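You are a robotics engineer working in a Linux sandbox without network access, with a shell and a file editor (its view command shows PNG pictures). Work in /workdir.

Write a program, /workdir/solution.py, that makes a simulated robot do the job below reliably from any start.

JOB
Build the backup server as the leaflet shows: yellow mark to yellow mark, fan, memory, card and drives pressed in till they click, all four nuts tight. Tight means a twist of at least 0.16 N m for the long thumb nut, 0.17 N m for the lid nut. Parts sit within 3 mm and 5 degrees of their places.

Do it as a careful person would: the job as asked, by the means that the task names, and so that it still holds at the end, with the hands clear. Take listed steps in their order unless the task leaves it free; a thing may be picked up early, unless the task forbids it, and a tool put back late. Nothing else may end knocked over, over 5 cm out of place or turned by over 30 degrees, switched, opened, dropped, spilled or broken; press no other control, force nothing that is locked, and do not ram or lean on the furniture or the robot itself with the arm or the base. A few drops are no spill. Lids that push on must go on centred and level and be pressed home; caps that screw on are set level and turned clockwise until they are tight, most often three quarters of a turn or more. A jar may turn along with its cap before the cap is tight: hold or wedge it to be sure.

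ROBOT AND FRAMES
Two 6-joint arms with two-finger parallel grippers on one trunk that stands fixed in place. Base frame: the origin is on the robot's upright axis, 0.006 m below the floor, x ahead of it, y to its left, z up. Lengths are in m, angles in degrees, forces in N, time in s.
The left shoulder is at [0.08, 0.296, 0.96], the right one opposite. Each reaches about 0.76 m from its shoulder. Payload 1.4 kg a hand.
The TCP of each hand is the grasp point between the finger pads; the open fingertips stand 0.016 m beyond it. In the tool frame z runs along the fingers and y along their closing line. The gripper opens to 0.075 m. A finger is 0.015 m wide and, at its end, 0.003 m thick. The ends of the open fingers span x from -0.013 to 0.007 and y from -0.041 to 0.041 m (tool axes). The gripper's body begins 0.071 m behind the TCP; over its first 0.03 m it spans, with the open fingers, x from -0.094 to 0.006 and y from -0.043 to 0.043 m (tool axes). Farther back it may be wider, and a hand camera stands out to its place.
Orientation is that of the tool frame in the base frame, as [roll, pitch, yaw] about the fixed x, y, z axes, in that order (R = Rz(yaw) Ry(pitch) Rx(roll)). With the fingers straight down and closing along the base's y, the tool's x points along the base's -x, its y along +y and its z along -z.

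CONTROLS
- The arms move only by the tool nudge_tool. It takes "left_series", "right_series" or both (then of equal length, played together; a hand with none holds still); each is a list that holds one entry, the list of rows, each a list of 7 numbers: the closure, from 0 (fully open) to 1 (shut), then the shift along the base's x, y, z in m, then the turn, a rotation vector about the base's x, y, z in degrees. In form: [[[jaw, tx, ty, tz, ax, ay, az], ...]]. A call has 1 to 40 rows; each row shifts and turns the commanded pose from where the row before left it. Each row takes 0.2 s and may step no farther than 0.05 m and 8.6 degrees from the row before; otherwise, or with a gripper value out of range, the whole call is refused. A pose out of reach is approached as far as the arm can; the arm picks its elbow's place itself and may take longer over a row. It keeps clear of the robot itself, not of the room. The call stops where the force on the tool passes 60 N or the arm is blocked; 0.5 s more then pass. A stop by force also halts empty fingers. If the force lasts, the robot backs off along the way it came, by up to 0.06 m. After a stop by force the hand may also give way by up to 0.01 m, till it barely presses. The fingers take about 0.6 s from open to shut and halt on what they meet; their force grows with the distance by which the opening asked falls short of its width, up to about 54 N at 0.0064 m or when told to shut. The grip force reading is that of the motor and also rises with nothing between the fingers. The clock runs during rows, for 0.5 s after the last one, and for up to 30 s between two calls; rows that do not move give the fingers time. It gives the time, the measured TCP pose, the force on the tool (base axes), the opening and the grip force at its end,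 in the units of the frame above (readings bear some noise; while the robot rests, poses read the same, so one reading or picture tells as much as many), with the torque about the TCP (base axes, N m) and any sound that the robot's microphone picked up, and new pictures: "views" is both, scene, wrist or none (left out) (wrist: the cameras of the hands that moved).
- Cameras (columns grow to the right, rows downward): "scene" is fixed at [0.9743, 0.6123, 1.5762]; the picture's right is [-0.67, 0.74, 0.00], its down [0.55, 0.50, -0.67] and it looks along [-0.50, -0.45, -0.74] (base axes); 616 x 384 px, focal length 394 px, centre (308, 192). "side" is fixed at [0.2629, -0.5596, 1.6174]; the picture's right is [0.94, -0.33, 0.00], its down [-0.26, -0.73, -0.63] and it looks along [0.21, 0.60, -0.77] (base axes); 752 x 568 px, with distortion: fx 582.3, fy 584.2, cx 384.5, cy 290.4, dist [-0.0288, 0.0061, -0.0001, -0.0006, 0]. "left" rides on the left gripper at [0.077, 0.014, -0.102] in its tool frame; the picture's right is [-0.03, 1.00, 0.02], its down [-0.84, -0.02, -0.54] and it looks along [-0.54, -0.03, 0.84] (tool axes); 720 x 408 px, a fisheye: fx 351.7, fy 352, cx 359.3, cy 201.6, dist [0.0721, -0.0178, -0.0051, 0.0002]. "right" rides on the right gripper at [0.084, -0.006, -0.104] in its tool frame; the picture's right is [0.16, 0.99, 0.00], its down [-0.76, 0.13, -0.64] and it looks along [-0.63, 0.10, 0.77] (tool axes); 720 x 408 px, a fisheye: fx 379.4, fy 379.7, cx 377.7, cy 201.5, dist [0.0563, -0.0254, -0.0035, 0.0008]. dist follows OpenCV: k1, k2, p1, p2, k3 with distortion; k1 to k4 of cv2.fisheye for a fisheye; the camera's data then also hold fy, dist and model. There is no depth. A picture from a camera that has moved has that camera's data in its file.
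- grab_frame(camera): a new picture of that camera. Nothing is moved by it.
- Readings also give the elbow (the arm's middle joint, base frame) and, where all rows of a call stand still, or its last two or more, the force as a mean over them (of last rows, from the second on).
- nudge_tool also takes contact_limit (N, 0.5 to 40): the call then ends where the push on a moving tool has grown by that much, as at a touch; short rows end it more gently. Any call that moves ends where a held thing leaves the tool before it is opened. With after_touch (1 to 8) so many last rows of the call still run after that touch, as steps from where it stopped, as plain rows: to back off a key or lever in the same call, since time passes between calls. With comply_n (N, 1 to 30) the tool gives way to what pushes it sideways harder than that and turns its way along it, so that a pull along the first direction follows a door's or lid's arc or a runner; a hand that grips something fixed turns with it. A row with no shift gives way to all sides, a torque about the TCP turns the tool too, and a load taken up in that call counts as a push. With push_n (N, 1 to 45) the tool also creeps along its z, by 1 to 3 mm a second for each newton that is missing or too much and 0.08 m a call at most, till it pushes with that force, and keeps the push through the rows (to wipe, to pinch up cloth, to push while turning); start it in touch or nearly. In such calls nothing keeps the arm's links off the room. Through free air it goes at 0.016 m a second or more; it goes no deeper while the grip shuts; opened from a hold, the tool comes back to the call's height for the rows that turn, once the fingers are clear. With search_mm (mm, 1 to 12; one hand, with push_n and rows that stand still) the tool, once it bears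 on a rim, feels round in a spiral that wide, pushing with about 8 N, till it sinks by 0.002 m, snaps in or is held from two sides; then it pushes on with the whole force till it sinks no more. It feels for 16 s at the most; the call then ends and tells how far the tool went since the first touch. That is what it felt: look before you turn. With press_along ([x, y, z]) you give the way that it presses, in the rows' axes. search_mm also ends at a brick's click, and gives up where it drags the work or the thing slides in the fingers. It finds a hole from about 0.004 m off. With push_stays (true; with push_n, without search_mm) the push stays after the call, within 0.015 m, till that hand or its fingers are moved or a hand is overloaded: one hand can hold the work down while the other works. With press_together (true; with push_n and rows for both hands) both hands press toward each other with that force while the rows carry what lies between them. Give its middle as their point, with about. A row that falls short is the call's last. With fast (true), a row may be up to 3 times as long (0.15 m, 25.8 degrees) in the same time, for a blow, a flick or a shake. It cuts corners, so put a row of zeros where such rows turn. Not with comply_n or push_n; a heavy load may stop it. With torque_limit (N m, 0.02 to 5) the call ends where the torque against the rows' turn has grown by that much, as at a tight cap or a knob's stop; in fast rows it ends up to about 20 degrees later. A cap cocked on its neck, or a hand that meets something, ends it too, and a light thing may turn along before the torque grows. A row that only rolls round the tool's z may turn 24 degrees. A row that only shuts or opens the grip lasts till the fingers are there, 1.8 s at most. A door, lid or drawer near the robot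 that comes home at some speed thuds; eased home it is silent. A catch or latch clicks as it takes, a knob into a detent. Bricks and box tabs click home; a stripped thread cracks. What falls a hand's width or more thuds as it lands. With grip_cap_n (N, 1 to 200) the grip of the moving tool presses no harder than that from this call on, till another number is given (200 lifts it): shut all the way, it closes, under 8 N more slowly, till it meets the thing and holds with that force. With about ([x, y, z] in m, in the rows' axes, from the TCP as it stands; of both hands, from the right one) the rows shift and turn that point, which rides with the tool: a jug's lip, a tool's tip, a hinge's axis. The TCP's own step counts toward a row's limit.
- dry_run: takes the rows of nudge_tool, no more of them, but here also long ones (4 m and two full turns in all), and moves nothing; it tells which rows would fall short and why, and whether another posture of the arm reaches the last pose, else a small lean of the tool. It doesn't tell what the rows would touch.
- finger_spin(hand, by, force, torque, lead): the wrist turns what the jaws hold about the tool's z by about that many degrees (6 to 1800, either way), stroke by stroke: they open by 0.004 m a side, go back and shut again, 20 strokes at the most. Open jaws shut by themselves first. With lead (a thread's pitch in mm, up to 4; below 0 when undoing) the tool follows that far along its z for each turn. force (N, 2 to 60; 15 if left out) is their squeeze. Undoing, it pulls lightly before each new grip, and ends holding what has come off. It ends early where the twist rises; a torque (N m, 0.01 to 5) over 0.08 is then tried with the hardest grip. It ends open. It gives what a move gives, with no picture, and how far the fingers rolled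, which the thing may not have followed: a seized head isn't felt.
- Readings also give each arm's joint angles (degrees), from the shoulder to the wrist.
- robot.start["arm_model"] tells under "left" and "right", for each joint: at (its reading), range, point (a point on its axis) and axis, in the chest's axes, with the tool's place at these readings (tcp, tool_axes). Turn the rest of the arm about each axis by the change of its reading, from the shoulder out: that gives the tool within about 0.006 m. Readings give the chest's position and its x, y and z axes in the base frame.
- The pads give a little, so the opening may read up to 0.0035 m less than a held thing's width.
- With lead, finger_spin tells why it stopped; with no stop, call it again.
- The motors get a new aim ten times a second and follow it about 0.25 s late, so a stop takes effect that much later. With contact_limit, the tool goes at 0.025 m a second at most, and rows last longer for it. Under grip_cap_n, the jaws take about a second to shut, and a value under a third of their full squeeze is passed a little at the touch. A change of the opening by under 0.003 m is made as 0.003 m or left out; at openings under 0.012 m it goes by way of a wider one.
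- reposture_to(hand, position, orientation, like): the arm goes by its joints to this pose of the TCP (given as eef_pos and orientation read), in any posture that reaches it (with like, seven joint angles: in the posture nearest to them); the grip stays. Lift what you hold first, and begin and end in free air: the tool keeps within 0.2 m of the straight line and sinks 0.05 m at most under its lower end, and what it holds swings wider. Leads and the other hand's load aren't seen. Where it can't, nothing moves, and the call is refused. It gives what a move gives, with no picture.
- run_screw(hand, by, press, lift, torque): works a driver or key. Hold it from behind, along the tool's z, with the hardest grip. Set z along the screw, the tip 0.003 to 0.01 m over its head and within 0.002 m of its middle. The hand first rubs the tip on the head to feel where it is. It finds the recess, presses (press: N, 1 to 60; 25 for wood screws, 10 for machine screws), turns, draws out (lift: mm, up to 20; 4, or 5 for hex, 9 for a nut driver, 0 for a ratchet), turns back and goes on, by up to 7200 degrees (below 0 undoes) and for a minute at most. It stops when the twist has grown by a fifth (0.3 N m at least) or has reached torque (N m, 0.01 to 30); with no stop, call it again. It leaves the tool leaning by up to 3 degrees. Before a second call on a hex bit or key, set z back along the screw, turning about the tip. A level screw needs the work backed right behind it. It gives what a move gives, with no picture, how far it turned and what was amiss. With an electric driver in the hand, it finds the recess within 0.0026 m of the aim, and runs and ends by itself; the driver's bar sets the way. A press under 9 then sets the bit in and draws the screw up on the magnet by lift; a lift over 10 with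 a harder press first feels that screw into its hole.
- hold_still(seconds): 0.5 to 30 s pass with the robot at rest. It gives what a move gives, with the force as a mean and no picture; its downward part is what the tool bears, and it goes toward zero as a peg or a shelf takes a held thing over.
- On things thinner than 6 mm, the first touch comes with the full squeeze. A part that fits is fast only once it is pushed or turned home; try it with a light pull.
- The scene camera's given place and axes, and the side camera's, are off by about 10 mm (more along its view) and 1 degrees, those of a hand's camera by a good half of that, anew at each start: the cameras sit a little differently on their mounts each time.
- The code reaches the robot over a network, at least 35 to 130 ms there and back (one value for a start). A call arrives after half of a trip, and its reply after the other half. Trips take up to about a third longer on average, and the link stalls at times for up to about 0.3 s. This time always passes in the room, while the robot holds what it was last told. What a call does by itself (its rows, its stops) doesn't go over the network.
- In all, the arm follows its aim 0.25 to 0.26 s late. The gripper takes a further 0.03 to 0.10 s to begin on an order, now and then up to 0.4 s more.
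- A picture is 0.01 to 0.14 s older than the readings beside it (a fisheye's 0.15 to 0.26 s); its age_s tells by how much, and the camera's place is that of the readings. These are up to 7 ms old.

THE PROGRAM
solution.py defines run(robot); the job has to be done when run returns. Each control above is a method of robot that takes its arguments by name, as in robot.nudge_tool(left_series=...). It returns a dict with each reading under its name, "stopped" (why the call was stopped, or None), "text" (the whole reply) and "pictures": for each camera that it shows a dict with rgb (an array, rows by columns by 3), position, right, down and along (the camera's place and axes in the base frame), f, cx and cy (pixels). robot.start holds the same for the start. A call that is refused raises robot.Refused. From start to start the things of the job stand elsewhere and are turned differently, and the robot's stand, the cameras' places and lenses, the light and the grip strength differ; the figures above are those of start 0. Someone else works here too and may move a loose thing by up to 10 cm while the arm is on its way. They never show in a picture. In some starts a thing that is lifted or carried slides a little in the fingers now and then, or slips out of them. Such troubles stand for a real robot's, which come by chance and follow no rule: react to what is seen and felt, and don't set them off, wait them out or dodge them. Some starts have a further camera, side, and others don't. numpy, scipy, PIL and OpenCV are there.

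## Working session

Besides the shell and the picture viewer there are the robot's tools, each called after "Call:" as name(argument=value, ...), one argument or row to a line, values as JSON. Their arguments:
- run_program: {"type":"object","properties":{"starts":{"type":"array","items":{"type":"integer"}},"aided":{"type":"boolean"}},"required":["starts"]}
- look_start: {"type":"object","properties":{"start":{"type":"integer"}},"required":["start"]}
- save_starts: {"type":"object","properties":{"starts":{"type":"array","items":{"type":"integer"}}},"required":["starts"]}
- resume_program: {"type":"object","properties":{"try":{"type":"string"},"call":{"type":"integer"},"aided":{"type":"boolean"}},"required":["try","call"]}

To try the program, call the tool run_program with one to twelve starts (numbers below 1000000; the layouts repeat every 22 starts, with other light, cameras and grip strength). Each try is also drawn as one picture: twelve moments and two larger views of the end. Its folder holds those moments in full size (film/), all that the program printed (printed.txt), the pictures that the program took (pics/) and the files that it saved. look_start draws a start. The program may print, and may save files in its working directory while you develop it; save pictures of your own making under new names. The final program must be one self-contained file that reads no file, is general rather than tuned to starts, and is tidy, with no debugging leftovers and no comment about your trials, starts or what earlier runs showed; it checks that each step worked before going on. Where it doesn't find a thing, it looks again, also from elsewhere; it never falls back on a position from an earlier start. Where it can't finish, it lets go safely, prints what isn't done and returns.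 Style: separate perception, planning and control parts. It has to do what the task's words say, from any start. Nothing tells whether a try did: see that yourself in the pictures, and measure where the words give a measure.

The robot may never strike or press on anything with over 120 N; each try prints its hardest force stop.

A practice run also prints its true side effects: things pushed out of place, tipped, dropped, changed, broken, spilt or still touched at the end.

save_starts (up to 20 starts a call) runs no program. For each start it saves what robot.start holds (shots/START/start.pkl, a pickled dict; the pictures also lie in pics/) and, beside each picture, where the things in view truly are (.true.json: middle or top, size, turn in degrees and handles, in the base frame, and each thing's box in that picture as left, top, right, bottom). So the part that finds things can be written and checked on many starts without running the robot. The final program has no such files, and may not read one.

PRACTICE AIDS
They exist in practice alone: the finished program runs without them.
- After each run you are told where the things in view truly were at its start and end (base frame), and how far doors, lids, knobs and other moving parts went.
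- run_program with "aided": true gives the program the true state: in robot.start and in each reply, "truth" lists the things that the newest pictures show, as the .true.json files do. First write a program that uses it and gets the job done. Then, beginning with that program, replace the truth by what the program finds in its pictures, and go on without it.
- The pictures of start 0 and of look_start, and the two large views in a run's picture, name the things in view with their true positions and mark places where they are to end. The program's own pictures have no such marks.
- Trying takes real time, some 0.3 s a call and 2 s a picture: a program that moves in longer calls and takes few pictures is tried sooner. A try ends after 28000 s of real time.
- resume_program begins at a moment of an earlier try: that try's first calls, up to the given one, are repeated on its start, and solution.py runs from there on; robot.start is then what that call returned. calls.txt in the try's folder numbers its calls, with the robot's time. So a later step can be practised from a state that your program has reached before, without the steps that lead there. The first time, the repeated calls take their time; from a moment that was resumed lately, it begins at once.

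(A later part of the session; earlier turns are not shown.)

```bash
cd /workdir; cat src/d_belief.py src/h_paths.py
```

```text
# =============================================================================
# Perception: what is believed of the arms and the things, and how surely
# =============================================================================

class Belief:
    """An extended Kalman filter over unknowns that each take up their share of a step."""

    def __init__(self):
        self.covariance = np.zeros((0, 0))
        self.unknowns = []

    def __len__(self):
        return len(self.covariance)

    def add(self, unknown, covariance):
        slots = slice(len(self), len(self) + len(covariance))
        self.covariance = np.pad(self.covariance, (0, len(covariance)))
        self.covariance[slots, slots] = covariance
        self.unknowns.append(unknown)
        return slots

    def move(self, step):
        for unknown in self.unknowns:
            unknown.move(step[unknown.slots])

    def doubt(self, slopes):
        return slopes @ self.covariance @ slopes.T

    def fuse(self, measure, information, rounds=1):
        """Takes in a measurement; `measure()` gives what is unexplained of it, and its slopes."""
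        done = np.zeros(len(self))
        for _ in range(rounds):
            miss, slopes = measure()
            trust = information @ inverse(np.eye(len(miss)) + self.doubt(slopes) @ information)
            gain = self.covariance @ slopes.T @ trust
            step = gain @ (miss + slopes @ done)
            self.move(step - done)
            done = step
        self.covariance -= gain @ (slopes @ self.covariance)
        self.covariance = (self.covariance + self.covariance.T) / 2

    @contextmanager
    def on_trial(self):
        """Forgets afterwards what is learnt meanwhile."""
        covariance, states = self.covariance.copy(), [dict(vars(unknown)) for unknown in self.unknowns]
        yield
        self.covariance = covariance
        for unknown, state in zip(self.unknowns, states):
            vars(unknown).update(state)

    def restate(self, slots, slopes, covariance):
        """Makes the error in these slots the given mix of all errors, plus a new one."""
        self.covariance[slots] = slopes @ self.covariance
        self.covariance[:, slots] = self.covariance @ slopes.T
        self.covariance[slots, slots] += covariance


class Numbers:
    """Plain unknown numbers."""

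    def __init__(self, belief, values, deviations):
        self.values = np.array(values, float)
        self.slots = belief.add(self, np.diag(np.square(deviations)))

    def move(self, step):
        self.values = self.values + step


class Node:
    """An unknown pose that rides on its parent."""

    def __init__(self, belief, parent, local, covariance):
        self.belief, self.parent, self.local = belief, parent, local
        self.slots = belief.add(self, covariance)

    def move(self, step):
        self.local = stepped(self.local, step)

    @property
    def base(self):
        return self.parent.pose if self.parent else np.eye(4)

    @property
    def pose(self):
        return self.base @ self.local

    def slopes(self, point):
        """How a point riding on this node shifts and turns (base axes) with each unknown."""
        slopes = self.parent.slopes(point) if self.parent else np.zeros((6, len(self.belief)))
        slopes[:, self.slots] = np.vstack([lever(point - self.pose[:3, 3]), np.eye(6)[3:]]) @ step_axes(self.base)
        return slopes

    def ride_on(self, parent, covariance):
        """Goes over to another parent where it is, give or take the covariance (that parent's axes)."""
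        pose = self.pose
        slopes = step_axes(parent.pose).T @ (self.slopes(pose[:3, 3]) - parent.slopes(pose[:3, 3]))
        self.belief.restate(self.slots, slopes, covariance)
        self.parent, self.local = parent, inverse(parent.pose) @ pose

    def put(self, parent, pose, covariance):
        """Forgets what was known, and starts from this pose."""
        self.belief.restate(self.slots, np.zeros((6, len(self.belief))), covariance)
        self.parent, self.local = parent, inverse(parent.pose) @ pose

    def loosen(self, covariance):
        self.belief.covariance[self.slots, self.slots] += covariance


UPPER_ARM, FOREARM, WRIST = 0.264, float(np.hypot(0.245, 0.06)), 0.074
LINKS = (shift(), Z), (shift(0.02), Y), (shift(z=UPPER_ARM), Y), (shift(z=FOREARM), Y), (shift(z=WRIST), X), (shift(), Z)
FLANGE_TO_TOOL = np.array([0.044, 0, 0.1662])
JOINT_LOW = np.array([-100, -60, 8, -74, -88, -117.5])
JOINT_HIGH = np.array([100, 115, 150, 101.5, 88, 117.5])


class Linkage:
    """An arm's joints: the angles that the motors read, and by how much the true ones differ."""

    def __init__(self, belief, side):
        self.belief = belief
        self.root = np.array([0.06, 0.3 * side, 0.9599])
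        self.offsets = Numbers(belief, np.zeros(6), [1.2, 1.5, 1.5, 2.5, 2.5, 2.5])
        self.sag = Numbers(belief, np.zeros(6), [0, 1.5, 1.5, 2, 2, 2])
        self.read(np.zeros(6))

    def read(self, angles):
        self.angles = angles
        self.levers = self.weight_levers(angles)
        self.known = None, None

    def forward(self, angles):
        """The tool's pose at these angles (or at each row of them), and each joint's place and axis."""
        pose, joints = shift(*self.root), []
        for (link, axis), angle in zip(LINKS, angles.T):
            pose = pose @ link @ turn(axis, angle)
            joints.append((pose[..., :3, 3], pose[..., :3, :3] @ axis))
        return pose @ shift(*FLANGE_TO_TOOL), np.array(joints)

    def backward(self, poses):
        """The angles for a pose, or for each of many; the elbow's goes below 0 where it is out of reach."""
        axes = poses[..., :3, :3]
        x, y, z = np.moveaxis(poses[..., :3, 3] - axes @ FLANGE_TO_TOOL - self.root, -1, 0)
        swing = np.arctan2(y, x)
        outward = np.cos(swing) * axes[..., 0, 2] + np.sin(swing) * axes[..., 1, 2]
        sideways = np.cos(swing)[..., None] * axes[..., 1, :] - np.sin(swing)[..., None] * axes[..., 0, :]
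        pitch = np.arctan2(outward, axes[..., 2, 2]) % (2 * np.pi)
        out, up = np.hypot(x, y) - 0.02 - WRIST * np.sin(pitch), z - WRIST * np.cos(pitch)
        cosine = (out ** 2 + up ** 2 - UPPER_ARM ** 2 - FOREARM ** 2) / (2 * UPPER_ARM * FOREARM)
        elbow = np.arccos(np.clip(cosine, -1, 1))
        shoulder = np.arctan2(out, up) - np.arctan2(FOREARM * np.sin(elbow), UPPER_ARM + FOREARM * np.cos(elbow))
        return np.degrees(np.stack([swing, shoulder, elbow - np.maximum(cosine - 1, 0), pitch - shoulder - elbow,
                                    -np.arcsin(np.clip(sideways[..., 2], -1, 1)),
                                    np.arctan2(sideways[..., 0], sideways[..., 1])], -1))

    @staticmethod
    def weight_levers(angles):
        """The lever (m) of the hand's weight about each joint, less its usual one."""
        _, shoulder, elbow, wrist, lean, roll = np.moveaxis(np.radians(angles), -1, 0)
        hand = (WRIST + 0.08 * np.cos(lean)) * np.sin(shoulder + elbow + wrist)
        forearm = FOREARM * np.sin(shoulder + elbow) + 0.6 * hand
        whole = UPPER_ARM * np.sin(shoulder) + 0.7 * forearm
        return np.stack([0 * roll, whole - 0.35, forearm - 0.25, hand, -0.08 * np.sin(lean), 0 * roll], -1)

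    def angles_for(self, poses):
        """The readings at which the tool truly has these poses."""
        angles = self.backward(poses) - self.offsets.values
        return angles - self.sag.values * self.weight_levers(angles)

    def pose_at(self, angles):
        return self.forward(angles + self.offsets.values + self.sag.values * self.weight_levers(angles))[0]

    def chain(self):
        angles = self.angles + self.offsets.values + self.sag.values * self.levers
        if not np.array_equal(angles, self.known[0]):
            self.known = angles, self.forward(angles)
        return self.known[1]

    @property
    def pose(self):
        return self.chain()[0]

    def twists(self, point):
        """How a point riding on the tool shifts and turns for a degree of each joint."""
        places, axes = self.chain()[1].swapaxes(0, 1)
        return np.radians(np.c_[np.cross(axes, point - places), axes].T)

    def slopes(self, point):
        slopes = np.zeros((6, len(self.belief)))
        slopes[:, self.offsets.slots] = self.twists(point)
        slopes[:, self.sag.slots] = slopes[:, self.offsets.slots] * self.levers
        return slopes


def read_pose(reply, name):
    roll, pitch, yaw = reply[name + '_orientation']
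    return shift(*reply[name + '_eef_pos']) @ turn(Z, yaw) @ turn(Y, pitch) @ turn(X, roll)


class Arm:
    """One arm: its linkage, the tool with its play, and the camera on it."""

    PLAY = np.array([0.16, 0.07, 0.07, 0.12, 0.14, 0.14])

    def __init__(self, belief, name, start):
        self.belief, self.name = belief, name
        self.side = 1 if name == 'left' else -1
        self.linkage = Linkage(belief, self.side)
        self.tool = Node(belief, self.linkage, np.eye(4), doubt(0, 0))
        picture, camera = start['pictures'][name], np.eye(4)
        u, _, v = np.linalg.svd(np.array([picture['right'], picture['down'], picture['along']]).T)
        camera[:3, :3], camera[:3, 3] = u @ v, picture['position']
        mount = inverse(read_pose(start, name)) @ camera
        self.camera = Node(belief, self.tool, mount, step_axes(mount) @ doubt((4, 4, 8), 0.5) @ step_axes(mount).T)
        self.reading, self.load = np.eye(4), None
        self.read(start)

    def read(self, reply):
        """Takes new readings. The farther the arm has gone, the less is left known of its play."""
        reading = read_pose(reply, self.name)
        step = step_between(self.reading, reading)
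        self.reading, self.opening = reading, reply[self.name + '_grip_width']
        self.force, self.torque = np.array(reply[self.name + '_ft_force']), np.array(reply[self.name + '_wrist_torque'])
        self.linkage.read(self.linkage.backward(reading))
        travel = norm(step[:3]) + 0.15 * norm(step[3:])
        kept = np.exp(-travel / 0.06)
        twists = step_axes(self.linkage.pose).T @ self.linkage.twists(reading[:3, 3]) * self.PLAY
        fresh = (1 - kept ** 2) * (twists @ twists.T + doubt(0.4, 0)) + min(1, travel / MM) * doubt(0.25, 0.1)
        self.belief.restate(self.tool.slots, kept * np.eye(len(self.belief))[self.tool.slots], fresh)
        self.tool.local = stepped(np.eye(4), kept * step_between(np.eye(4), self.tool.local))

    def body(self):
        return Body(hand_model(self.side, round(self.opening / MM)), self.tool.pose, 1.0)


class Thing(Node):
    """A thing on the table, in a hand or in the server."""

    def __init__(self, belief, kind, size):
        super().__init__(belief, None, np.eye(4), doubt(0, 0))
        self.kind, self.size = kind, size

    @property
    def found(self):
        return self.parent is not None

    @property
    def scale(self):
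        return self.size.values[0]

    @property
    def middle(self):
        return carry(self.pose, self.kind.model.middle * self.scale)

    def body(self):
        return Body(self.kind.model, self.pose, self.scale)


# =============================================================================
# Planning: room for the hands, and ways between poses
# =============================================================================

class Setback(Exception):
    """A step has not worked, or can't be done as things stand."""


FULL_OPENING = 0.075
FINGER_REACH = 16 * MM
NEAR = 0.025
TRUNK = Body(Model([box((-200, 125), 240, (0, 1050), ROOM)], spacing=500), np.eye(4), 1.0)


@lru_cache(maxsize=None)
def hand_spheres(arm, opening, swelling=0.04):
    """Spheres (x, y, z, radius) that fill the hand at an opening in mm, swollen away from the fingertips."""
    edges = hand_model(arm.side, opening).points / MM
    tips = edges[:, 2] > -8
    rows = [(*point, 0) for point in np.vstack([thinned(edges[tips], 5), thinned(edges[~tips], 12)])]
    filling = ((-5, 3, -5, 3), (-6, 5, -20, 5), (-22, 3, -20, 3), (-5, 9, -36, 8), (-22, 6, -36, 5),
               (-38, 4, -40, 3), (-4, 13, -54, 11), (-20, 13, -56, 9), (-3, 12, -71, 12))
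    rows += [(x, a * (y + opening / 2), z, radius) for (x, y, z, radius), a in pairs(filling, SIDES)]
    rows += [(x, y, -82, 12) for x, y in pairs(np.linspace(-85, -2, 6), np.linspace(-34, 34, 5))]
    rows += [(-44, 0, z, radius) for z, radius in ((-120, 48), (-165, 42), (-200, 42))]
    lens = carry(arm.camera.local, [(a * 0.012, 0, -0.014) for a in SIDES]) / MM
    rows += [(*point, 22) for point in lens] + [(x, 0, -120, 20) for x in (20, 50)]
    rows = np.array(rows) * MM
    rows[:, 3] += swelling * np.minimum(FINGER_REACH - rows[:, 2], 0.1)
    return rows


def placed(spheres, poses):
    """The spheres carried to each of the poses."""
    result = np.empty((len(poses),) + spheres.shape, np.float32)
    result[..., :3], result[..., 3] = carry(poses, spheres[:, :3]), spheres[:, 3]
    return result


def skin_spheres(thing, pose=np.eye(4)):
    return np.pad(carry(pose, thing.kind.model.skin * thing.scale), ((0, 0), (0, 1)))


def arm_spheres(arm, angles, opening):
    """Spheres that fill the forearm and the hand with its load, for each row of angles."""
    poses, joints = arm.linkage.forward(angles + arm.linkage.offsets.values)
    shares = np.linspace(0, 1, 6)[:, None]
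    forearm = joints[2, 0, :, None] * shares + joints[3, 0, :, None] * (1 - shares)
    spheres = [hand_spheres(arm, round(opening / MM))] + ([skin_spheres(arm.load, arm.load.local)] if arm.load else [])
    return np.concatenate([placed(np.vstack(spheres), arm.linkage.pose_at(angles)),
                           np.pad(forearm, ((0, 0), (0, 0), (0, 1)), constant_values=0.045)], 1)


def taken_by(arm):
    return arm_spheres(arm, arm.linkage.angles[None], arm.opening)[0]


def gaps(spheres, bodies):
    """For each row of spheres its least gap to the bodies, up to NEAR."""
    flat = spheres.reshape(-1, 4)
    result = np.full(len(flat), NEAR)
    bottoms = flat[:, 2] - flat[:, 3]
    for model, pose, scale in bodies:
        corners = carry(pose, model.corners * scale)
        low, high = corners.min(0) - NEAR, corners.max(0) + NEAR
        near = np.flatnonzero(bottoms < high[2])
        x, y, _, radii = flat[near].T
        near = near[(x + radii > low[0]) & (x - radii < high[0]) & (y + radii > low[1]) & (y - radii < high[1])]
        if len(near):
            radii = flat[near, 3]
            apart = model.distance(carry(inverse(pose), flat[near, :3]) / scale, (NEAR + radii.max()) / scale)
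            result[near] = np.minimum(result[near], apart * scale - radii)
    return result.reshape(spheres.shape[:2]).min(1)


def sphere_gaps(rows, others):
    """For each row of spheres its least gap to those of the other arm, up to NEAR; thick parts count as thicker."""
    def close_to(spheres, group):
        low, high = (group[:, :3] - group[:, 3:]).min(0), (group[:, :3] + group[:, 3:]).max(0)
        return spheres[(np.maximum(low - spheres[:, :3], spheres[:, :3] - high) < spheres[:, 3:] + NEAR).all(1)]

    result, others = np.full(len(rows), NEAR), others * (1, 1, 1, 1.35)
    for index, row in enumerate(rows * (1, 1, 1, 1.35)):
        mine, theirs = close_to(row, others)[:, None], close_to(others, row)
        result[index] = (norm(mine[..., :3] - theirs[:, :3]) - mine[..., 3] - theirs[:, 3]).min(initial=NEAR)
    return result


def hand_gaps(arm, poses, openings, bodies, swelling=0.04):
    """The least gap between the hand and the bodies at each pose, with its opening."""
    openings = np.broadcast_to(np.round(np.minimum(openings, FULL_OPENING) / MM).astype(int), len(poses))
    result = np.zeros(len(poses))
    for opening in np.unique(openings):
        chosen = np.flatnonzero(openings == opening)
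        for batch in np.array_split(chosen, 1 + len(chosen) // 400):
            result[batch] = gaps(placed(hand_spheres(arm, opening, swelling), poses[batch]), bodies)
    return result


def strain(arm, poses, reserve=1.0):
    """A cost that grows near the joints' limits; it is infinite where less than the reserve is left."""
    angles = arm.linkage.angles_for(poses)
    slack = np.minimum(angles - JOINT_LOW, JOINT_HIGH - angles) / (3, 3, 10, 2.5, 4, 4)
    return np.where(slack.min(-1) >= reserve, np.exp(0.5 - 0.5 * np.maximum(slack, 0)).sum(-1), np.inf)


def outward(arm, point):
    """The level direction from the arm's root to a point."""
    return unit((point - arm.linkage.root) * (1, 1, 0))


def polar_pose(arm, inward, radius, height, tilt=0, lean=0, roll=0):
    """A tool pose by its bearing and distance from the arm's root, mirrored for the left arm."""
    mirror = -arm.side
    place = shift(*arm.linkage.root[:2], height) @ turn(Z, mirror * inward) @ shift(radius)
    return place @ turn(Y, -tilt) @ turn(X, mirror * lean) @ turn(Z, mirror * roll) @ turn(Y, 180)


def raised(arm, pose, height, reserve=1.0):
    """The pose that much higher, tilted or drawn in as little as the arm needs to get there."""
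    away = outward(arm, pose[:3, 3])
    choices = sorted(pairs((0, 6, -6, 12, -12, 20, -20, 35), (0, 0.015, 0.04, 0.09)), key=lambda c: abs(c[0]) + 400 * c[1])
    for tilt, pull in choices:
        result = shift(*Z * height - away * pull) @ turned_about(pose, pose[:3, 3], np.cross(away, Z), tilt)
        if np.isfinite(strain(arm, result, reserve)):
            return result
    return pose


def joint_line(arm, start, end, stride):
    """Angles from start (left out) to end, in steps that move the hand by about the stride."""
    steps = steps_through(arm.linkage.forward(np.linspace(start, end, 7))[0])
    count = int(6 * max(norm(steps[:, :3]).max(), 0.2 * norm(steps[:, 3:]).max()) / stride) + 1
    return np.linspace(start, end, count + 1)[1:]


def route(scene, arm, goal, opening):
    """Joint angles to pass through, so that the tool comes to the goal without touching anything."""
    if not np.isfinite(strain(arm, goal, 0)):
        raise Setback(f'the {arm.name} arm cannot reach that far')
    neighbour, opening = taken_by(scene.other(arm)), max(opening, arm.opening)
    bodies = scene.bodies(without=[arm.load]) + [TRUNK]
    heights = 0.03, 0.06, 0.1, 0.15, 0.21
    sides = [[end] + [raised(arm, end, height) for height in heights] for end in (arm.linkage.pose, goal)]
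    stops = arm.linkage.angles_for(np.array(sides[0] + sides[1]))
    first, last = 0, len(sides[0])
    stops[first] = arm.linkage.angles
    drawn_in = (stops[first] + stops[last]) / 2
    drawn_in[1:4] = arm.linkage.angles_for(polar_pose(arm, 0, 0.28, 0.98))[1:4]
    stops = np.vstack([stops, drawn_in])
    places = arm.linkage.pose_at(stops)[:, :3, 3]

    def room(angles):
        spheres = arm_spheres(arm, angles, opening)
        return np.minimum(gaps(spheres, bodies), sphere_gaps(spheres, neighbour))

    at_ends = room(stops[[first, last]])

    @lru_cache(maxsize=None)
    def shortfall(a, b):
        if a == b:
            return 0.0
        angles = joint_line(arm, stops[a], stops[b], 0.018)
        from_ends = norm(arm.linkage.pose_at(angles)[:, None, :3, 3] - places[[first, last]])
        return (np.minimum(0.02, (at_ends + 0.2 * from_ends).min(1) - 2 * MM) - room(angles)).max()

    ways = [(first, a, via, b, last) for a, b in pairs(range(last), range(last, 2 * last)) for via in (a, 2 * last)]
    ways.sort(key=lambda way: norm(np.diff(places[list(way)], axis=0)).sum())
    for allowance in 0, 0.005, 0.011:
        for way in ways:
            if all(shortfall(way[k], way[k + 1]) <= allowance for k in (0, 3, 1, 2)):
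                return stops[list(dict.fromkeys(way))]
    raise Setback(f'the {arm.name} arm finds no free way')


def vantages(scene, arm, points, elevations, distances):
    """Tool poses, best first, from which the arm's camera sees the points, and from another side than the other's."""
    other, middle = scene.other(arm), points.mean(0)
    bearings = turn(Z, np.arange(0, 360, 20))[:, None] @ turn(Y, 90 + np.array(elevations)) @ turn(Z, -90)
    eyes = (shift(*middle) @ bearings.reshape(-1, 1, 4, 4) @ np.array([shift(z=-d) for d in distances])).reshape(-1, 4, 4)
    bodies, seen = scene.bodies(without=[arm.load]), 0.0
    for point in points:
        blockers = [body._replace(pose=shift(*-point) @ body.pose) for body in bodies + [other.body()]]
        seen = seen + np.isinf(cast(blockers, unit(eyes[:, :3, 3] - point))[0]) / len(points)
    alike = eyes[:, :3, 2] @ unit(middle - other.camera.pose[:3, 3])
    costs = 2 * np.square(alike) - 2 * np.log(seen + 0.05) + 15 * norm(eyes[:, :3, 3] - middle)
    tools = eyes[:, None] @ turn(Z, np.arange(0, 360, 30)) @ turn(X, -18) @ inverse(arm.camera.local)
    costs, tools = (costs[:, None] + 0.5 * strain(arm, tools)).ravel(), tools.reshape(-1, 4, 4)
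    neighbour = taken_by(other) + (0, 0, -0.015, 0.005)
    order = np.argsort(costs)[:np.isfinite(costs).sum()]
    for batch in np.array_split(order, 1 + len(order) // 40):
        spheres = arm_spheres(arm, arm.linkage.angles_for(tools[batch]), FULL_OPENING)
        for index in np.flatnonzero(gaps(spheres, bodies + [TRUNK]) > 0.02):
            if sphere_gaps(spheres[index][None], neighbour)[0] > 0.02:
                yield tools[batch[index]]
```

```bash
cd /workdir; cat src/l_rig.py; cat dev/ed.py
```

```text
# =============================================================================
# Control: moving the arms and the fingers
# =============================================================================

MOST_ROWS = 40
JOINT_STIFFNESS = np.array([1.4, 1.3, 1.5, 0.19, 0.19, 0.19])  # N m for a degree
FULL_GRIP = 200


class Rig:
    """The robot's controls. Poses given to it are true ones; it allows for sag and for the readings' errors."""

    def __init__(self, robot, scene):
        self.robot, self.scene = robot, scene
        self.closure = {arm: 0.0 for arm in scene.arms}
        self.command = {arm: arm.reading for arm in scene.arms}
        self.sag = {arm: np.zeros(6) for arm in scene.arms}
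        self.clicks = 0

    def play(self, commands, stride=0.04, **options):
        """Takes the commands of one arm or both through poses, in rows no longer than the stride."""
        rows = np.zeros((len(commands), max(len(poses) for poses in commands.values()), 6))
        for own, (arm, poses) in zip(rows, commands.items()):
            own[:len(poses)] = steps_through([self.command[arm], *poses]) * np.repeat([1, 180 / np.pi], 3)
            self.command[arm] = poses[-1]
        widest = 16 if options.get('fast') else min(8.2, 1000 * stride)
        shares = np.maximum(norm(rows[..., :3]) / stride, norm(rows[..., 3:]) / widest).max(0).astype(int) + 1
        rows = np.repeat(rows / shares[:, None], shares, axis=1)
        fell_short = set()
        for batch in np.array_split(rows, 1 + (shares.sum() - 1) // MOST_ROWS, axis=1):
            series = {arm.name + '_series': [np.insert(own, 0, self.closure[arm], axis=1).tolist()]
                      for arm, own in zip(commands, batch)}
            reply = self.robot.nudge_tool(**series, **options)
            self.scene.read(reply)
            self.clicks += len(re.findall('snap|click', ''.join(re.findall('heard.*', reply['text']))))
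            fell_short |= {arm for arm in commands if reply['stopped'] or f'{arm.name} hand out of' in reply['text']}
            if reply['stopped']:
                break
        for arm in fell_short:
            self.command[arm], self.sag[arm] = arm.reading, np.zeros(6)
        if reply['stopped']:
            raise Setback(reply['stopped'].split(';')[0])
        return reply

    def wait(self, arms, rows=1, **options):
        return self.play({arm: [self.command[arm]] * rows for arm in arms}, **options)

    def sweep(self, stations):
        """Takes both cameras through stations high over the table, and gives the replies with their pictures."""
        replies = []
        for pair in stations:
            goals = {arm: polar_pose(arm, *station) for arm, station in zip(self.scene.arms, pair)}
            self.swing({arm: [arm.linkage.angles, arm.linkage.backward(goal)] for arm, goal in goals.items()})
            replies.append(self.wait(self.scene.arms, views='wrist'))
        return replies

    def sights(self, arms):
        pictures = self.wait(arms, views='wrist')['pictures']
        return [Sight(self.scene, arm, pictures[arm.name]) for arm in arms]

    def look(self, arms, things):
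        """Brings things up to date from new pictures, and gives those that were seen."""
        sights = self.sights(arms)
        return [thing for thing in things if track(sights, thing)]

    def open(self, arm, width=FULL_OPENING):
        self.closure[arm] = max(0.0, 1 - width / FULL_OPENING)
        if abs(arm.opening - width) > MM:
            self.wait([arm], 2)

    def shut(self, arm, force):
        self.closure[arm] = 1.0
        self.wait([arm], 3, grip_cap_n=force)

    def take_as_free(self, arm):
        """Takes the present gap between command and reading as the one at which the tool presses on nothing."""
        self.sag[arm] = arm.linkage.backward(self.command[arm]) - arm.linkage.angles

    def commands_for(self, arm, angles):
        return arm.linkage.forward(np.clip(angles + self.sag[arm], JOINT_LOW, JOINT_HIGH))[0]

    def swing(self, ways):
        """Takes one arm or both through joint angles in free air, gently at both ends."""
        commands = {}
        for arm, stops in ways.items():
            angles = np.vstack([stops[0]] + [joint_line(arm, a, b, 0.028) for a, b in zip(stops, stops[1:])])
            eased = [angles[:2].mean(0), *angles[1:-1], angles[-2:].mean(0), angles[-1]]
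            commands[arm] = self.commands_for(arm, np.array(eased))
        self.play(commands)
        for arm in ways:
            self.take_as_free(arm)

    def travel(self, arm, goal, opening=None):
        """Goes to a pose by a free way; an empty hand can take a new opening as it goes."""
        stops = route(self.scene, arm, goal, opening or 0.0)
        if opening is not None:
            self.closure[arm] = max(0.0, 1 - opening / FULL_OPENING)
        self.swing({arm: stops})

    def lead(self, paths, stride=0.01, force=np.zeros(3), at=np.zeros(3), **options):
        """Takes one tool or both straight through poses. Held up there, a tool would exert the force at that point."""
        commands = {}
        for arm, poses in paths.items():
            angles = arm.linkage.angles_for(np.array([arm.tool.pose, *poses]) @ inverse(arm.tool.local))
            wound = force @ np.degrees(arm.linkage.twists(at)[:3]) / JOINT_STIFFNESS
            commands[arm] = self.commands_for(arm, angles[1:] + arm.linkage.angles - angles[0] + wound)
        return self.play(commands, stride, **options)

    def settle(self, arm, goal, tolerance=0.5 * MM, tries=6):
        """Goes straight to a pose in free air, and makes up for sag and friction till the readings agree."""
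        for _ in range(tries):
            if norm(step_between(arm.tool.pose, goal) * (1, 1, 0.5, 0.06, 0.06, 0.06)) > tolerance:
                self.lead({arm: [goal]})
                self.take_as_free(arm)
import glob
def _f(p): return glob.glob('/workdir/src/%s_*.py'%p)[0] if len(p)<3 else p
def sub(p,*prs):
    p=_f(p); s=open(p).read()
    for a,b in zip(prs[::2],prs[1::2]):
        assert a in s,(p,a); s=s.replace(a,b)
    open(p,'w').write(s)
def cut(p,a,b,new):
    p=_f(p); s=open(p).read(); i=s.index(a); j=s.index(b,i+1) if b else len(s); open(p,'w').write(s[:i]+new+s[j:])
```

```bash
cd /workdir; cat src/i_grasps.py src/j_itinerary.py src/k_frame.py
```

```text
# =============================================================================
# Planning: grasps
# =============================================================================

# Tool poses in a thing's axes, the widths between the fingers, and how much worse than the best each is.
Grasps = namedtuple('Grasps', 'poses widths costs')
Hold = namedtuple('Hold', 'arm pose width')
APPROACH = 0.035
PICK_SPREAD, RELEASE_SPREAD = 0.016, 0.007


@lru_cache(maxsize=None)
def grasps_of(arm, kind, scale):
    """All the ways in which the hand can close on a kind of thing."""
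    rows = []
    for (middle, width, line, bites, cost), sign, lean in pairs(kind.pinches, SIDES, range(-180, 180, 10)):
        along = turn(line, lean)[:3, :3] @ (-X if line is Z else -Z)
        for rank, bite in enumerate(bites):
            pose = shift(*np.array(middle) * scale * MM + along * (bite * MM - FINGER_REACH))
            pose[:3, :3] = np.array([np.cross(sign * line, along), sign * line, along]).T
            if sign > 0 or not kind.round:
                rows.append((pose, width * scale * MM, cost + 0.5 * rank))
    poses, widths, costs = map(np.array, zip(*rows))
    body = [Body(kind.model, np.eye(4), scale)]
    free = hand_gaps(arm, poses, widths + 3 * MM, body) > -0.5 * MM
    for back in 0.5 * APPROACH, APPROACH:
        free &= hand_gaps(arm, poses @ shift(z=-back), widths + PICK_SPREAD, body) > 0
    return Grasps(poses[free], widths[free], costs[free])


def holding_costs(arm, poses, openings, bodies, rise, squeeze=0.0):
    """How awkward tool poses (any array of them) are to come to, to close or open at, and to rise from."""
    costs = strain(arm, poses) + 0.3 * strain(arm, poses @ shift(z=-APPROACH), 0.3) + 0.3 * strain(arm, shift(z=rise) @ poses, 0.3)
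    openings = np.broadcast_to(openings, costs.shape)
    for back in 0, 0.7 * APPROACH:
        left = np.isfinite(costs)
        costs[left] += np.where(hand_gaps(arm, poses[left] @ shift(z=-back), openings[left], bodies) > -squeeze, 0, np.inf)
    left = np.isfinite(costs)
    costs[left] += np.logaddexp(0, -hand_gaps(arm, poses[left], openings[left], bodies, 0.16) / (2.5 * MM))
    return costs


def slant(poses):
    """How far the fingers are from pointing straight down, in degrees."""
    return np.degrees(np.arccos(np.clip(-poses[..., 2, 2], -1, 1)))


def grasps_for(arm, thing):
    return grasps_of(arm, thing.kind, round(thing.scale * 50) / 50)


def present_hold(arm):
    return Hold(arm, inverse(arm.load.local), arm.opening + 2 * MM)


def twins_of(thing):
    """The turns that leave a thing as it is; a round one's begin where its y is level."""
    up = thing.pose[2, :3]
    return thing.kind.twins @ turn(Z, heading(up) if thing.kind.round else 0)


def pick_costs(scene, arm, part):
    """For each grasp the cost of taking the part from where it lies, and the tool's pose in the part's axes."""
    grasps, bodies = grasps_for(arm, part), scene.bodies(without=[part])
    costs, poses = np.full(len(grasps.costs), np.inf), grasps.poses.copy()
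    for wedge in 0, 8, -8, 16, -16, 24, -24:
        extra = 0.6 * (wedge / 8) ** 2
        if costs.min() > extra + 1.5:
            pads = shift(z=6 * MM)
            trials = twins_of(part)[:, None] @ grasps.poses @ pads @ turn(X, wedge) @ inverse(pads)
            found = holding_costs(arm, part.pose @ trials, grasps.widths + PICK_SPREAD, bodies, 0.03) + extra
            found += np.square(slant(part.pose @ trials) / 60)
            better = found.min(0) < costs
            costs[better], poses[better] = found.min(0)[better], trials[found.argmin(0), range(len(costs))][better]
    return costs + grasps.costs, poses


def seat_costs(scene, arm, part, seat, poses, widths):
    """For each twin of the part and each grasp the cost of putting the part into the seat."""
    tools = scene.seat_pose(seat) @ part.kind.twins[:, None] @ poses
    bodies = scene.bodies(without=[part])
    costs = holding_costs(arm, tools, widths + RELEASE_SPREAD, bodies, (seat.depth + 10) * MM, 3 * MM)
    off_centre = norm(carry(poses, [FINGER_REACH * Z])[:, 0, :2])
    return costs + np.square(slant(tools) / 16) + seat.clicks * np.square(off_centre / 0.022)


def widest_stroke(scene, nut, seat):
    """The hold on a nut, and the falling angles about its stud, with which a hand can turn it farthest at a go."""
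    bodies, pinch = scene.bodies(without=[nut]), nut.kind.pinches[0]
    angles, options = np.arange(720, 0, -15), []
    for arm, lean in pairs(scene.arms, (0, 8, 16)):
        tips = (pinch.middle[2] * scene.scale - pinch.bites[0]) * MM
        hold = Hold(arm, shift(z=tips) @ turn(Y, 180 - lean) @ shift(z=-FINGER_REACH), pinch.width * scene.scale * MM)
        poses = scene.seat_pose(seat) @ turn(Z, angles) @ hold.pose
        costs = holding_costs(arm, poses, hold.width + PICK_SPREAD, bodies, 0.01)
        for first, last in itertools.combinations(range(len(angles)), 2):
            options.append((costs[first:last + 1].sum() / 3 - (last - first), hold, angles[first:last + 1]))
    cost, hold, angles = cheapest(options)
    if not np.isfinite(cost):
        raise Setback(f'no hand can turn the {nut.kind.name}')
    return hold, angles


def touch_on(scene, part, seat, aside=np.zeros(3)):
    """The hold in which shut fingertips stand best on the top of a part, crosswise if it is narrow."""
    top = shift(*aside + part.kind.model.corners[:, 2].max() * scene.scale * Z)
    poses = top @ turn(Z, range(0, 360, 15))[:, None] @ turn(Y, range(150, 211, 10)) @ shift(z=-FINGER_REACH)
    poses, bodies = poses.reshape(-1, 4, 4), scene.bodies(without=[part])
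    costs = np.array([holding_costs(arm, part.pose @ poses, 0.0, bodies, 0.02) for arm in scene.arms])
    costs += np.square(slant(poses) / 12) + 2 * np.square(poses[:, :3, 0] @ unit(np.array(seat.slot, float)))
    if not np.isfinite(costs.min()):
        raise Setback(f'no hand gets to the top of the {part.kind.name}')
    side, index = np.unravel_index(costs.argmin(), costs.shape)
    return Hold(scene.arms[side], poses[index], 0.0)


# =============================================================================
# Planning: a part's way to its seat, by way of the table or the other hand if need be
# =============================================================================

DETOUR = 6.0
SEAT, SET_DOWN, HAND_OVER = 'seat', 'set down', 'hand over'
# The cost of the whole way, the hold it begins with, what is done first, and with which twin, resting pose or hold.
Move = namedtuple('Move', 'cost hold action target')
ON_EDGE = MEMORY, CARD, DRIVE
UNFIT = {SET_DOWN: (PROCESSOR, *ON_EDGE), HAND_OVER: (LID,)}
AROUND_HAND = np.moveaxis(np.mgrid[-160:170:6, -110:110:6, -290:80:6], 0, -1).astype(np.float32) * MM


def reach_costs(arm, places):
    """How awkward it is to take hold of something at each of these places from above."""
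    tilts = np.arange(0, 60, 8)
    poses = turn(Z, heading((places - arm.linkage.root).T))[:, None] @ turn(Y, 180 - tilts)
    poses[..., :3, 3] = places[:, None] + 0.04 * Z
    return (strain(arm, poses) + np.square(tilts / 16)).min(1)


def resting_poses(scene, part, giver, takers, bodies):
    """Poses in which the giver can stand a part in the open for one of the takers (each with its cost), and their costs."""
    def disc(radius):
        return cv2.getStructuringElement(cv2.MORPH_ELLIPSE, (2 * int(radius / CELL) + 1,) * 2)

    heights = ground(bodies, CHART + scene.table.pose[:3, 3])
    level = cv2.morphologyEx(heights, cv2.MORPH_GRADIENT, disc(part.kind.model.corners.max(0)[:2].min() + 0.012)) < 1.5 * MM
    floor = (heights < scene.table.pose[2, 3] + 0.01) & (ground([scene.frame.body()], CHART) == 0)
    if scene.lid.parent is scene.frame:
        floor |= abs(heights - scene.lid.pose[2, 3]) < 6 * MM
    aside, boards = CHART @ scene.edge[:3, 1], [thing.middle @ scene.edge[:3, 1] for thing in scene.things[:3] if thing.found]
    cells = 3 * np.argwhere((level & floor & (aside > min(boards) - 0.1) & (aside < max(boards) + 0.1))[::3, ::3])
    places = (CHART + heights[..., None] * Z)[tuple(cells.T)]
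    turns = turn(Z, range(0, 360, 15))
    feet = places[:, None, None] + carry(turns, thinned(part.kind.model.skin * (1, 1, 0), 0.012))
    under = np.ravel_multi_index(np.rint((feet - CHART[0, 0]) / CELL).astype(int).T[:2], heights.shape, 'clip').T
    costs = np.min([reach_costs(arm, places) + cost for arm, cost in takers.items()], 0)[:, None]
    costs = costs + np.exp(np.minimum(scene.overhang(feet).max(-1) / 0.006 + 3, 9))
    for margin, weight in (0.01, 3000), (0.028, 80), (0.055, 25):
        costs += weight * np.maximum(cv2.dilate(heights, disc(margin)).ravel()[under].max(-1) - places[:, 2:] - MM, 0)
    chosen = []
    for index in np.argsort(costs.min(1) + 0.4 * reach_costs(giver, places))[:300]:
        if len(chosen) < 8 and all(norm(places[index] - places[other]) > 0.04 for other in chosen):
            chosen.append(index)
    poses = np.array([shift(*places[index]) for index in chosen])[:, None] @ turns
    return poses.reshape(-1, 4, 4), costs[chosen].ravel()


def set_down_costs(scene, arm, part, poses, widths, takers, bodies):
    """For each grasp the least cost of standing the part somewhere for a taker, and the pose for that."""
    rests, costs = resting_poses(scene, part, arm, takers, bodies)
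    rests, costs = (array[costs <= costs.min() + 12] for array in (rests, costs))
    costs = costs[:, None] + holding_costs(arm, rests[:, None] @ poses, widths + PICK_SPREAD, bodies, 0.02, MM)
    costs += np.square(slant(poses) / 40)
    return costs.min(0), rests[costs.argmin(0)]


@lru_cache(maxsize=None)
def room_round(arm):
    """The gap to the half-open hand, at each point of a grid in the tool's axes."""
    room = np.ones(AROUND_HAND.shape[:3], np.float32)
    for sphere in hand_spheres(arm, 24).astype(np.float32):
        room = np.minimum(room, norm(AROUND_HAND - sphere[:3]) - 1.35 * sphere[3])
    return room


def meeting_poses(scene):
    """Poses, turned every way, that a part may have between the two hands."""
    random, poses = np.random.default_rng(0), np.tile(np.eye(4), (6000, 1, 1))
    poses[:, :3, :3] = Rotation.from_quat(random.standard_normal((len(poses), 4))).as_matrix()
    poses[:, :3, 3] = random.uniform((0.3, -0.1, 0.17), (0.48, 0.1, 0.26), (len(poses), 3))
    return scene.table.pose @ poses


def meeting_ease(scene, arm, poses):
    """How easily (0 to 1) the arm holds a part, for each grasp and each meeting pose."""
    meetings = meeting_poses(scene)
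    costs = [strain(arm, meetings @ pose) + 0.3 * strain(arm, meetings @ (pose @ shift(z=-APPROACH))) for pose in poses]
    return np.exp(-np.float32(costs))


def meeting_pose(scene, giving, taking):
    """Where a part can best pass from one hold to the other."""
    holds, bodies = (giving, taking), scene.bodies(without=[giving.arm.load]) + [TRUNK]
    ease = np.prod([meeting_ease(scene, hold.arm, [hold.pose])[0] for hold in holds], 0)
    for pose in meeting_poses(scene)[np.argsort(-ease)[:np.count_nonzero(ease)]]:
        a, b = (arm_spheres(arm, arm.linkage.angles_for(pose @ grasp @ [shift(), shift(z=-APPROACH)]), width + PICK_SPREAD)
                for arm, grasp, width in holds)
        if gaps(np.hstack([a, b]), bodies).min() > 0.02 and sphere_gaps(a, b[0]).min() > 0:
            return pose
    raise Setback('the hands have no room to meet')


class Itinerary:
    """What it costs to get a part into a seat from any grasp: at once, by setting it down, or by handing it over."""

    def __init__(self, scene, part, seat):
        self.scene, self.part, self.seat = scene, part, seat
        self.grasps, self.direct = {}, {}
        sides = turn(Z, (0, 90, 180, 270) if part.kind.round else (0,))
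        for arm in scene.arms:
            poses, widths, costs = grasps_for(arm, part)
            self.grasps[arm] = Grasps((sides[:, None] @ poses).reshape(-1, 4, 4), *np.tile([widths, costs], len(sides)))
            self.direct[arm] = np.tile(self.seating(arm, poses, widths)[0] + costs, len(sides))

    def seating(self, arm, poses, widths):
        """For each grasp the cost of seating the part with it, and the twin of the seat for that."""
        costs = seat_costs(self.scene, arm, self.part, self.seat, poses, widths)
        return costs.min(0), self.part.kind.twins[costs.argmin(0)]

    @cached_property
    def ease(self):
        return {arm: meeting_ease(self.scene, arm, grasps.poses) for arm, grasps in self.grasps.items()}

    def handovers(self, arm, poses, ease):
        """The cost of passing the part from each of these grasps to each of the other hand's."""
        other, rows = self.scene.other(arm), []
        for pose in poses:
            spheres = placed(hand_spheres(other, 24), inverse(pose) @ self.grasps[other].poses)
            cells = np.moveaxis(spheres[..., :3] - AROUND_HAND[0, 0, 0], -1, 0) / (6 * MM)
            rows.append((map_coordinates(room_round(arm), cells, order=1, cval=1) - 1.35 * spheres[..., 3]).min(1))
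        choice = ease @ self.ease[other].T
        costs = DETOUR + 8 * np.exp(-np.array(rows) / (7 * MM)) + 1 / (choice + 0.01)
        return np.where((np.array(rows) > 3 * MM) & (choice > 0.1), costs, np.inf)

    @cached_property
    def relayed(self):
        """For each grasp the cost of getting to the seat with up to two handovers."""
        left, right = self.scene.arms
        links, costs = self.handovers(left, self.grasps[left].poses, self.ease[left]), self.direct
        for _ in range(2):
            onward = {left: (links + costs[right]).min(1), right: (links.T + costs[left]).min(1)}
            costs = {arm: np.minimum(self.direct[arm], self.grasps[arm].costs + onward[arm]) for arm in onward}
        return costs

    def handing_over(self, arm, poses, widths):
        """For each grasp the cost of getting to the seat by way of the other hand, and that hand's hold."""
        other = self.scene.other(arm)
        costs = self.handovers(arm, poses, meeting_ease(self.scene, arm, poses)) + self.relayed[other]
        return costs.min(1), [Hold(other, self.grasps[other].poses[k], self.grasps[other].widths[k]) for k in costs.argmin(1)]

    def setting_down(self, arm, poses, widths):
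        """For each grasp the cost of getting to the seat by way of the table, and the resting pose."""
        takers = {taker: costs.min() + DETOUR for taker, costs in self.direct.items()}
        return set_down_costs(self.scene, arm, self.part, poses, widths, takers, self.scene.bodies(without=[self.part]))

    def best_move(self, starts):
        """The best first move from any of these grasps, given for each arm."""
        moves = [Move(np.inf, None, None, None)]
        floor = min(costs.min() for costs in self.direct.values()) + min([np.inf] + [grasps.costs.min() for grasps in starts.values()])
        ways = (SEAT, self.seating, 0), (SET_DOWN, self.setting_down, DETOUR + 1), (HAND_OVER, self.handing_over, 2 * DETOUR)
        for (action, onward, least), (arm, (poses, widths, costs)) in pairs(ways, starts.items()):
            if cheapest(moves).cost > floor + least and self.part.kind not in UNFIT.get(action, ()):
                further, targets = onward(arm, poses, widths)
                best = np.argmin(costs + further)
                moves.append(Move(costs[best] + further[best], Hold(arm, poses[best], widths[best]), action, targets[best]))
        return cheapest(moves)

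    def from_rest(self):
        starts = {}
        for arm in self.scene.arms:
            costs, poses = pick_costs(self.scene, arm, self.part)
            able = np.isfinite(costs)
            if able.any():
                starts[arm] = Grasps(poses[able], grasps_for(arm, self.part).widths[able], costs[able])
        return self.best_move(starts)

    def from_hold(self, hold):
        return self.best_move({hold.arm: Grasps(hold.pose[None], np.array([hold.width]), np.zeros(1))})


# =============================================================================
# Planning: where the frame has to stand
# =============================================================================

FRAME_BLOCK = Model([box(130, 98, (0, 110), BLACK)], spacing=500)


def footprint_gaps(thing, poses, bodies):
    spheres = skin_spheres(thing)
    low, high = spheres.min(0), spheres.max(0)
    rim = (np.minimum(spheres - low, high - spheres)[:, :2].min(1) < MM) & (spheres[:, 2] < 6 * MM)
    return gaps(placed(spheres[rim], poses), bodies)


def building_costs(scene, poses):
    """How awkward the whole build is with the frame at each of these poses."""
    total = np.zeros(len(poses))
    for seat, part in zip(SEATS, scene.parts):
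        best = np.full(len(poses), 35.0)
        for arm in scene.arms:
            grasps = grasps_for(arm, part)
            picks = pick_costs(scene, arm, part)[0] if part.found and not part.kind.round else 0 * grasps.costs
            good = (slant(grasps.poses) < 35) & (grasps.costs < 0.4)
            tools = shift(*np.array(seat.place) * MM * scene.scale) @ part.kind.twins[::3 if part.kind.round else 1, None]
            tools = poses[:, None, None] @ (shift(z=0.02) @ tools @ grasps.poses[good])
            costs = 2 * strain(arm, tools) + np.square(slant(tools) / (8 if part.kind.round else 16))
            best = np.minimum(best, (costs + np.minimum(picks[good], DETOUR * (2.5 if part.kind in UNFIT[SET_DOWN] else 1))).min((1, 2)))
        total += best
    return total


def swept(way):
    """The poses all along a way of the frame."""
    legs = [between(a, b, int(norm(step_between(a, b) * (1, 1, 0, 0, 0, 0.15)) / 0.012) + 1) for a, b in zip(way, way[1:])]
    return np.concatenate(legs)


def in_the_way(scene, way):
    """The loose parts that the frame would run into, or end up crowding."""
    def crowded(part):
        room = footprint_gaps(scene.frame, np.array([way[0], *swept(way)]), [part.body()])
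        return room.min() < min(room[0] - 2 * MM, 0.02 if part.parent is scene.table else 0.006)

    return [part for part in scene.loose_parts() if part is not scene.lid and crowded(part)]


def frame_way(scene):
    """Poses through which the frame can slide to where the arms reach its seats best; none if it stands well enough."""
    frame = scene.frame
    fixed = [thing.body() for thing in (scene.board, scene.lid_board, scene.lid) if thing.found] + [scene.leaflet_body()]

    def moved(xs, ys, turns):
        steps = np.array([(x, y, 0, 0, 0, np.radians(angle)) for x, y, angle in pairs(xs, ys, turns)])
        poses = np.array([stepped(frame.pose, step) for step in steps])
        on_table = scene.overhang(carry(poses, FRAME.model.corners * scene.scale)).max(1) < -0.012
        return poses[on_table], footprint_gaps(frame, poses[on_table], fixed), norm(steps[on_table] * (1, 1, 0, 0, 0, 0.15))

    def reached(start, poses, costs):
        needed = min(footprint_gaps(frame, start[None], fixed)[0] - MM, 6 * MM)
        for index in np.argsort(costs):
            if footprint_gaps(frame, between(start, poses[index], 12), fixed).min() > needed:
                yield costs[index], poses[index]

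    poses, room, length = moved(np.arange(-0.04, 0.011, 0.01), np.arange(-0.04, 0.041, 0.01), range(-24, 25, 4))
    freed = next(reached(frame.pose, poses, 0.1 * length - room), (0, frame.pose))[1]
    x, y = frame.pose[:2, 3]
    poses, room, length = moved(np.arange(0.32, 0.57, 0.015) - x, np.arange(-0.16, 0.21, 0.015) - y, range(-42, 43, 6))
    poses, length = poses[room > 0.008], length[room > 0.008]
    staying, *costs = building_costs(scene, np.array([frame.pose, *poses]))
    options = [(staying - 4, [])]
    for cost, goal in itertools.islice(reached(freed, poses, costs + 8 * length), 40):
        way = [frame.pose, freed, goal]
        options.append((cost + sum(2 if part.kind.round else 5 for part in in_the_way(scene, way)), way))
    return cheapest(options)[1]


def way_aside(scene, part, way, hold=None):
    """The hold (unless it is given) and the resting pose with which a part is best put out of the frame's way."""
    bodies = scene.bodies(without=[part]) + [Body(FRAME_BLOCK, pose, scene.scale) for pose in swept(way)[::-4]]
    options = [(np.inf, None, None)]
    for arm in [hold.arm] if hold else scene.arms:
        costs, poses = (np.zeros(1), hold.pose[None]) if hold else pick_costs(scene, arm, part)
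        best = np.argsort(costs)[:20]
        widths = np.array([hold.width]) if hold else grasps_for(arm, part).widths[best]
        onward, rests = set_down_costs(scene, arm, part, poses[best], widths, dict.fromkeys(scene.arms, 0), bodies)
        options += [(cost, Hold(arm, *grasp), rest) for cost, rest, *grasp in zip(costs[best] + onward, rests, poses[best], widths)]
    cost, hold, rest = cheapest(options)
    if not np.isfinite(cost):
        raise Setback(f'the {part.kind.name} cannot be put out of the way')
    return hold, rest


def post_grasps(scene, way):
    """For each arm the tool's pose, in the frame's axes, in which it can hold a post all along the way."""
    bodies, options = scene.bodies(without=[scene.frame]), []
    for arm in scene.arms:
        grasps = grasps_for(arm, scene.frame)
        poses = grasps.poses.copy()
        poses[:, :2, 3] *= scene.scale / (round(scene.scale * 50) / 50)
        costs = holding_costs(arm, np.array(way)[:, None] @ poses, 0.04, bodies, 0.03).max(0)
        costs += np.square((slant(poses) - 20) / 35)
        options.append([(costs[k], poses[k]) for k in np.argsort(costs)[:40] if np.isfinite(costs[k])])

    def cost(choice):
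        (left_cost, left), (right_cost, right) = choice
        return left_cost + right_cost + 10 * abs((way[0] @ (left + right))[1, 3] / 2 - way[0][1, 3])

    for choice in sorted(pairs(*options), key=cost):
        grasps = {arm: pose for arm, (_, pose) in zip(scene.arms, choice)}
        if norm(step_between(*grasps.values())[:3]) > 0.1:
            left, right = (arm_spheres(arm, arm.linkage.angles_for(way @ pose), 0.04) for arm, pose in grasps.items())
            if min(sphere_gaps(a[None], b)[0] for a, b in zip(left, right)) >= NEAR:
                return grasps
    raise Setback('the posts of the frame are out of reach')
```

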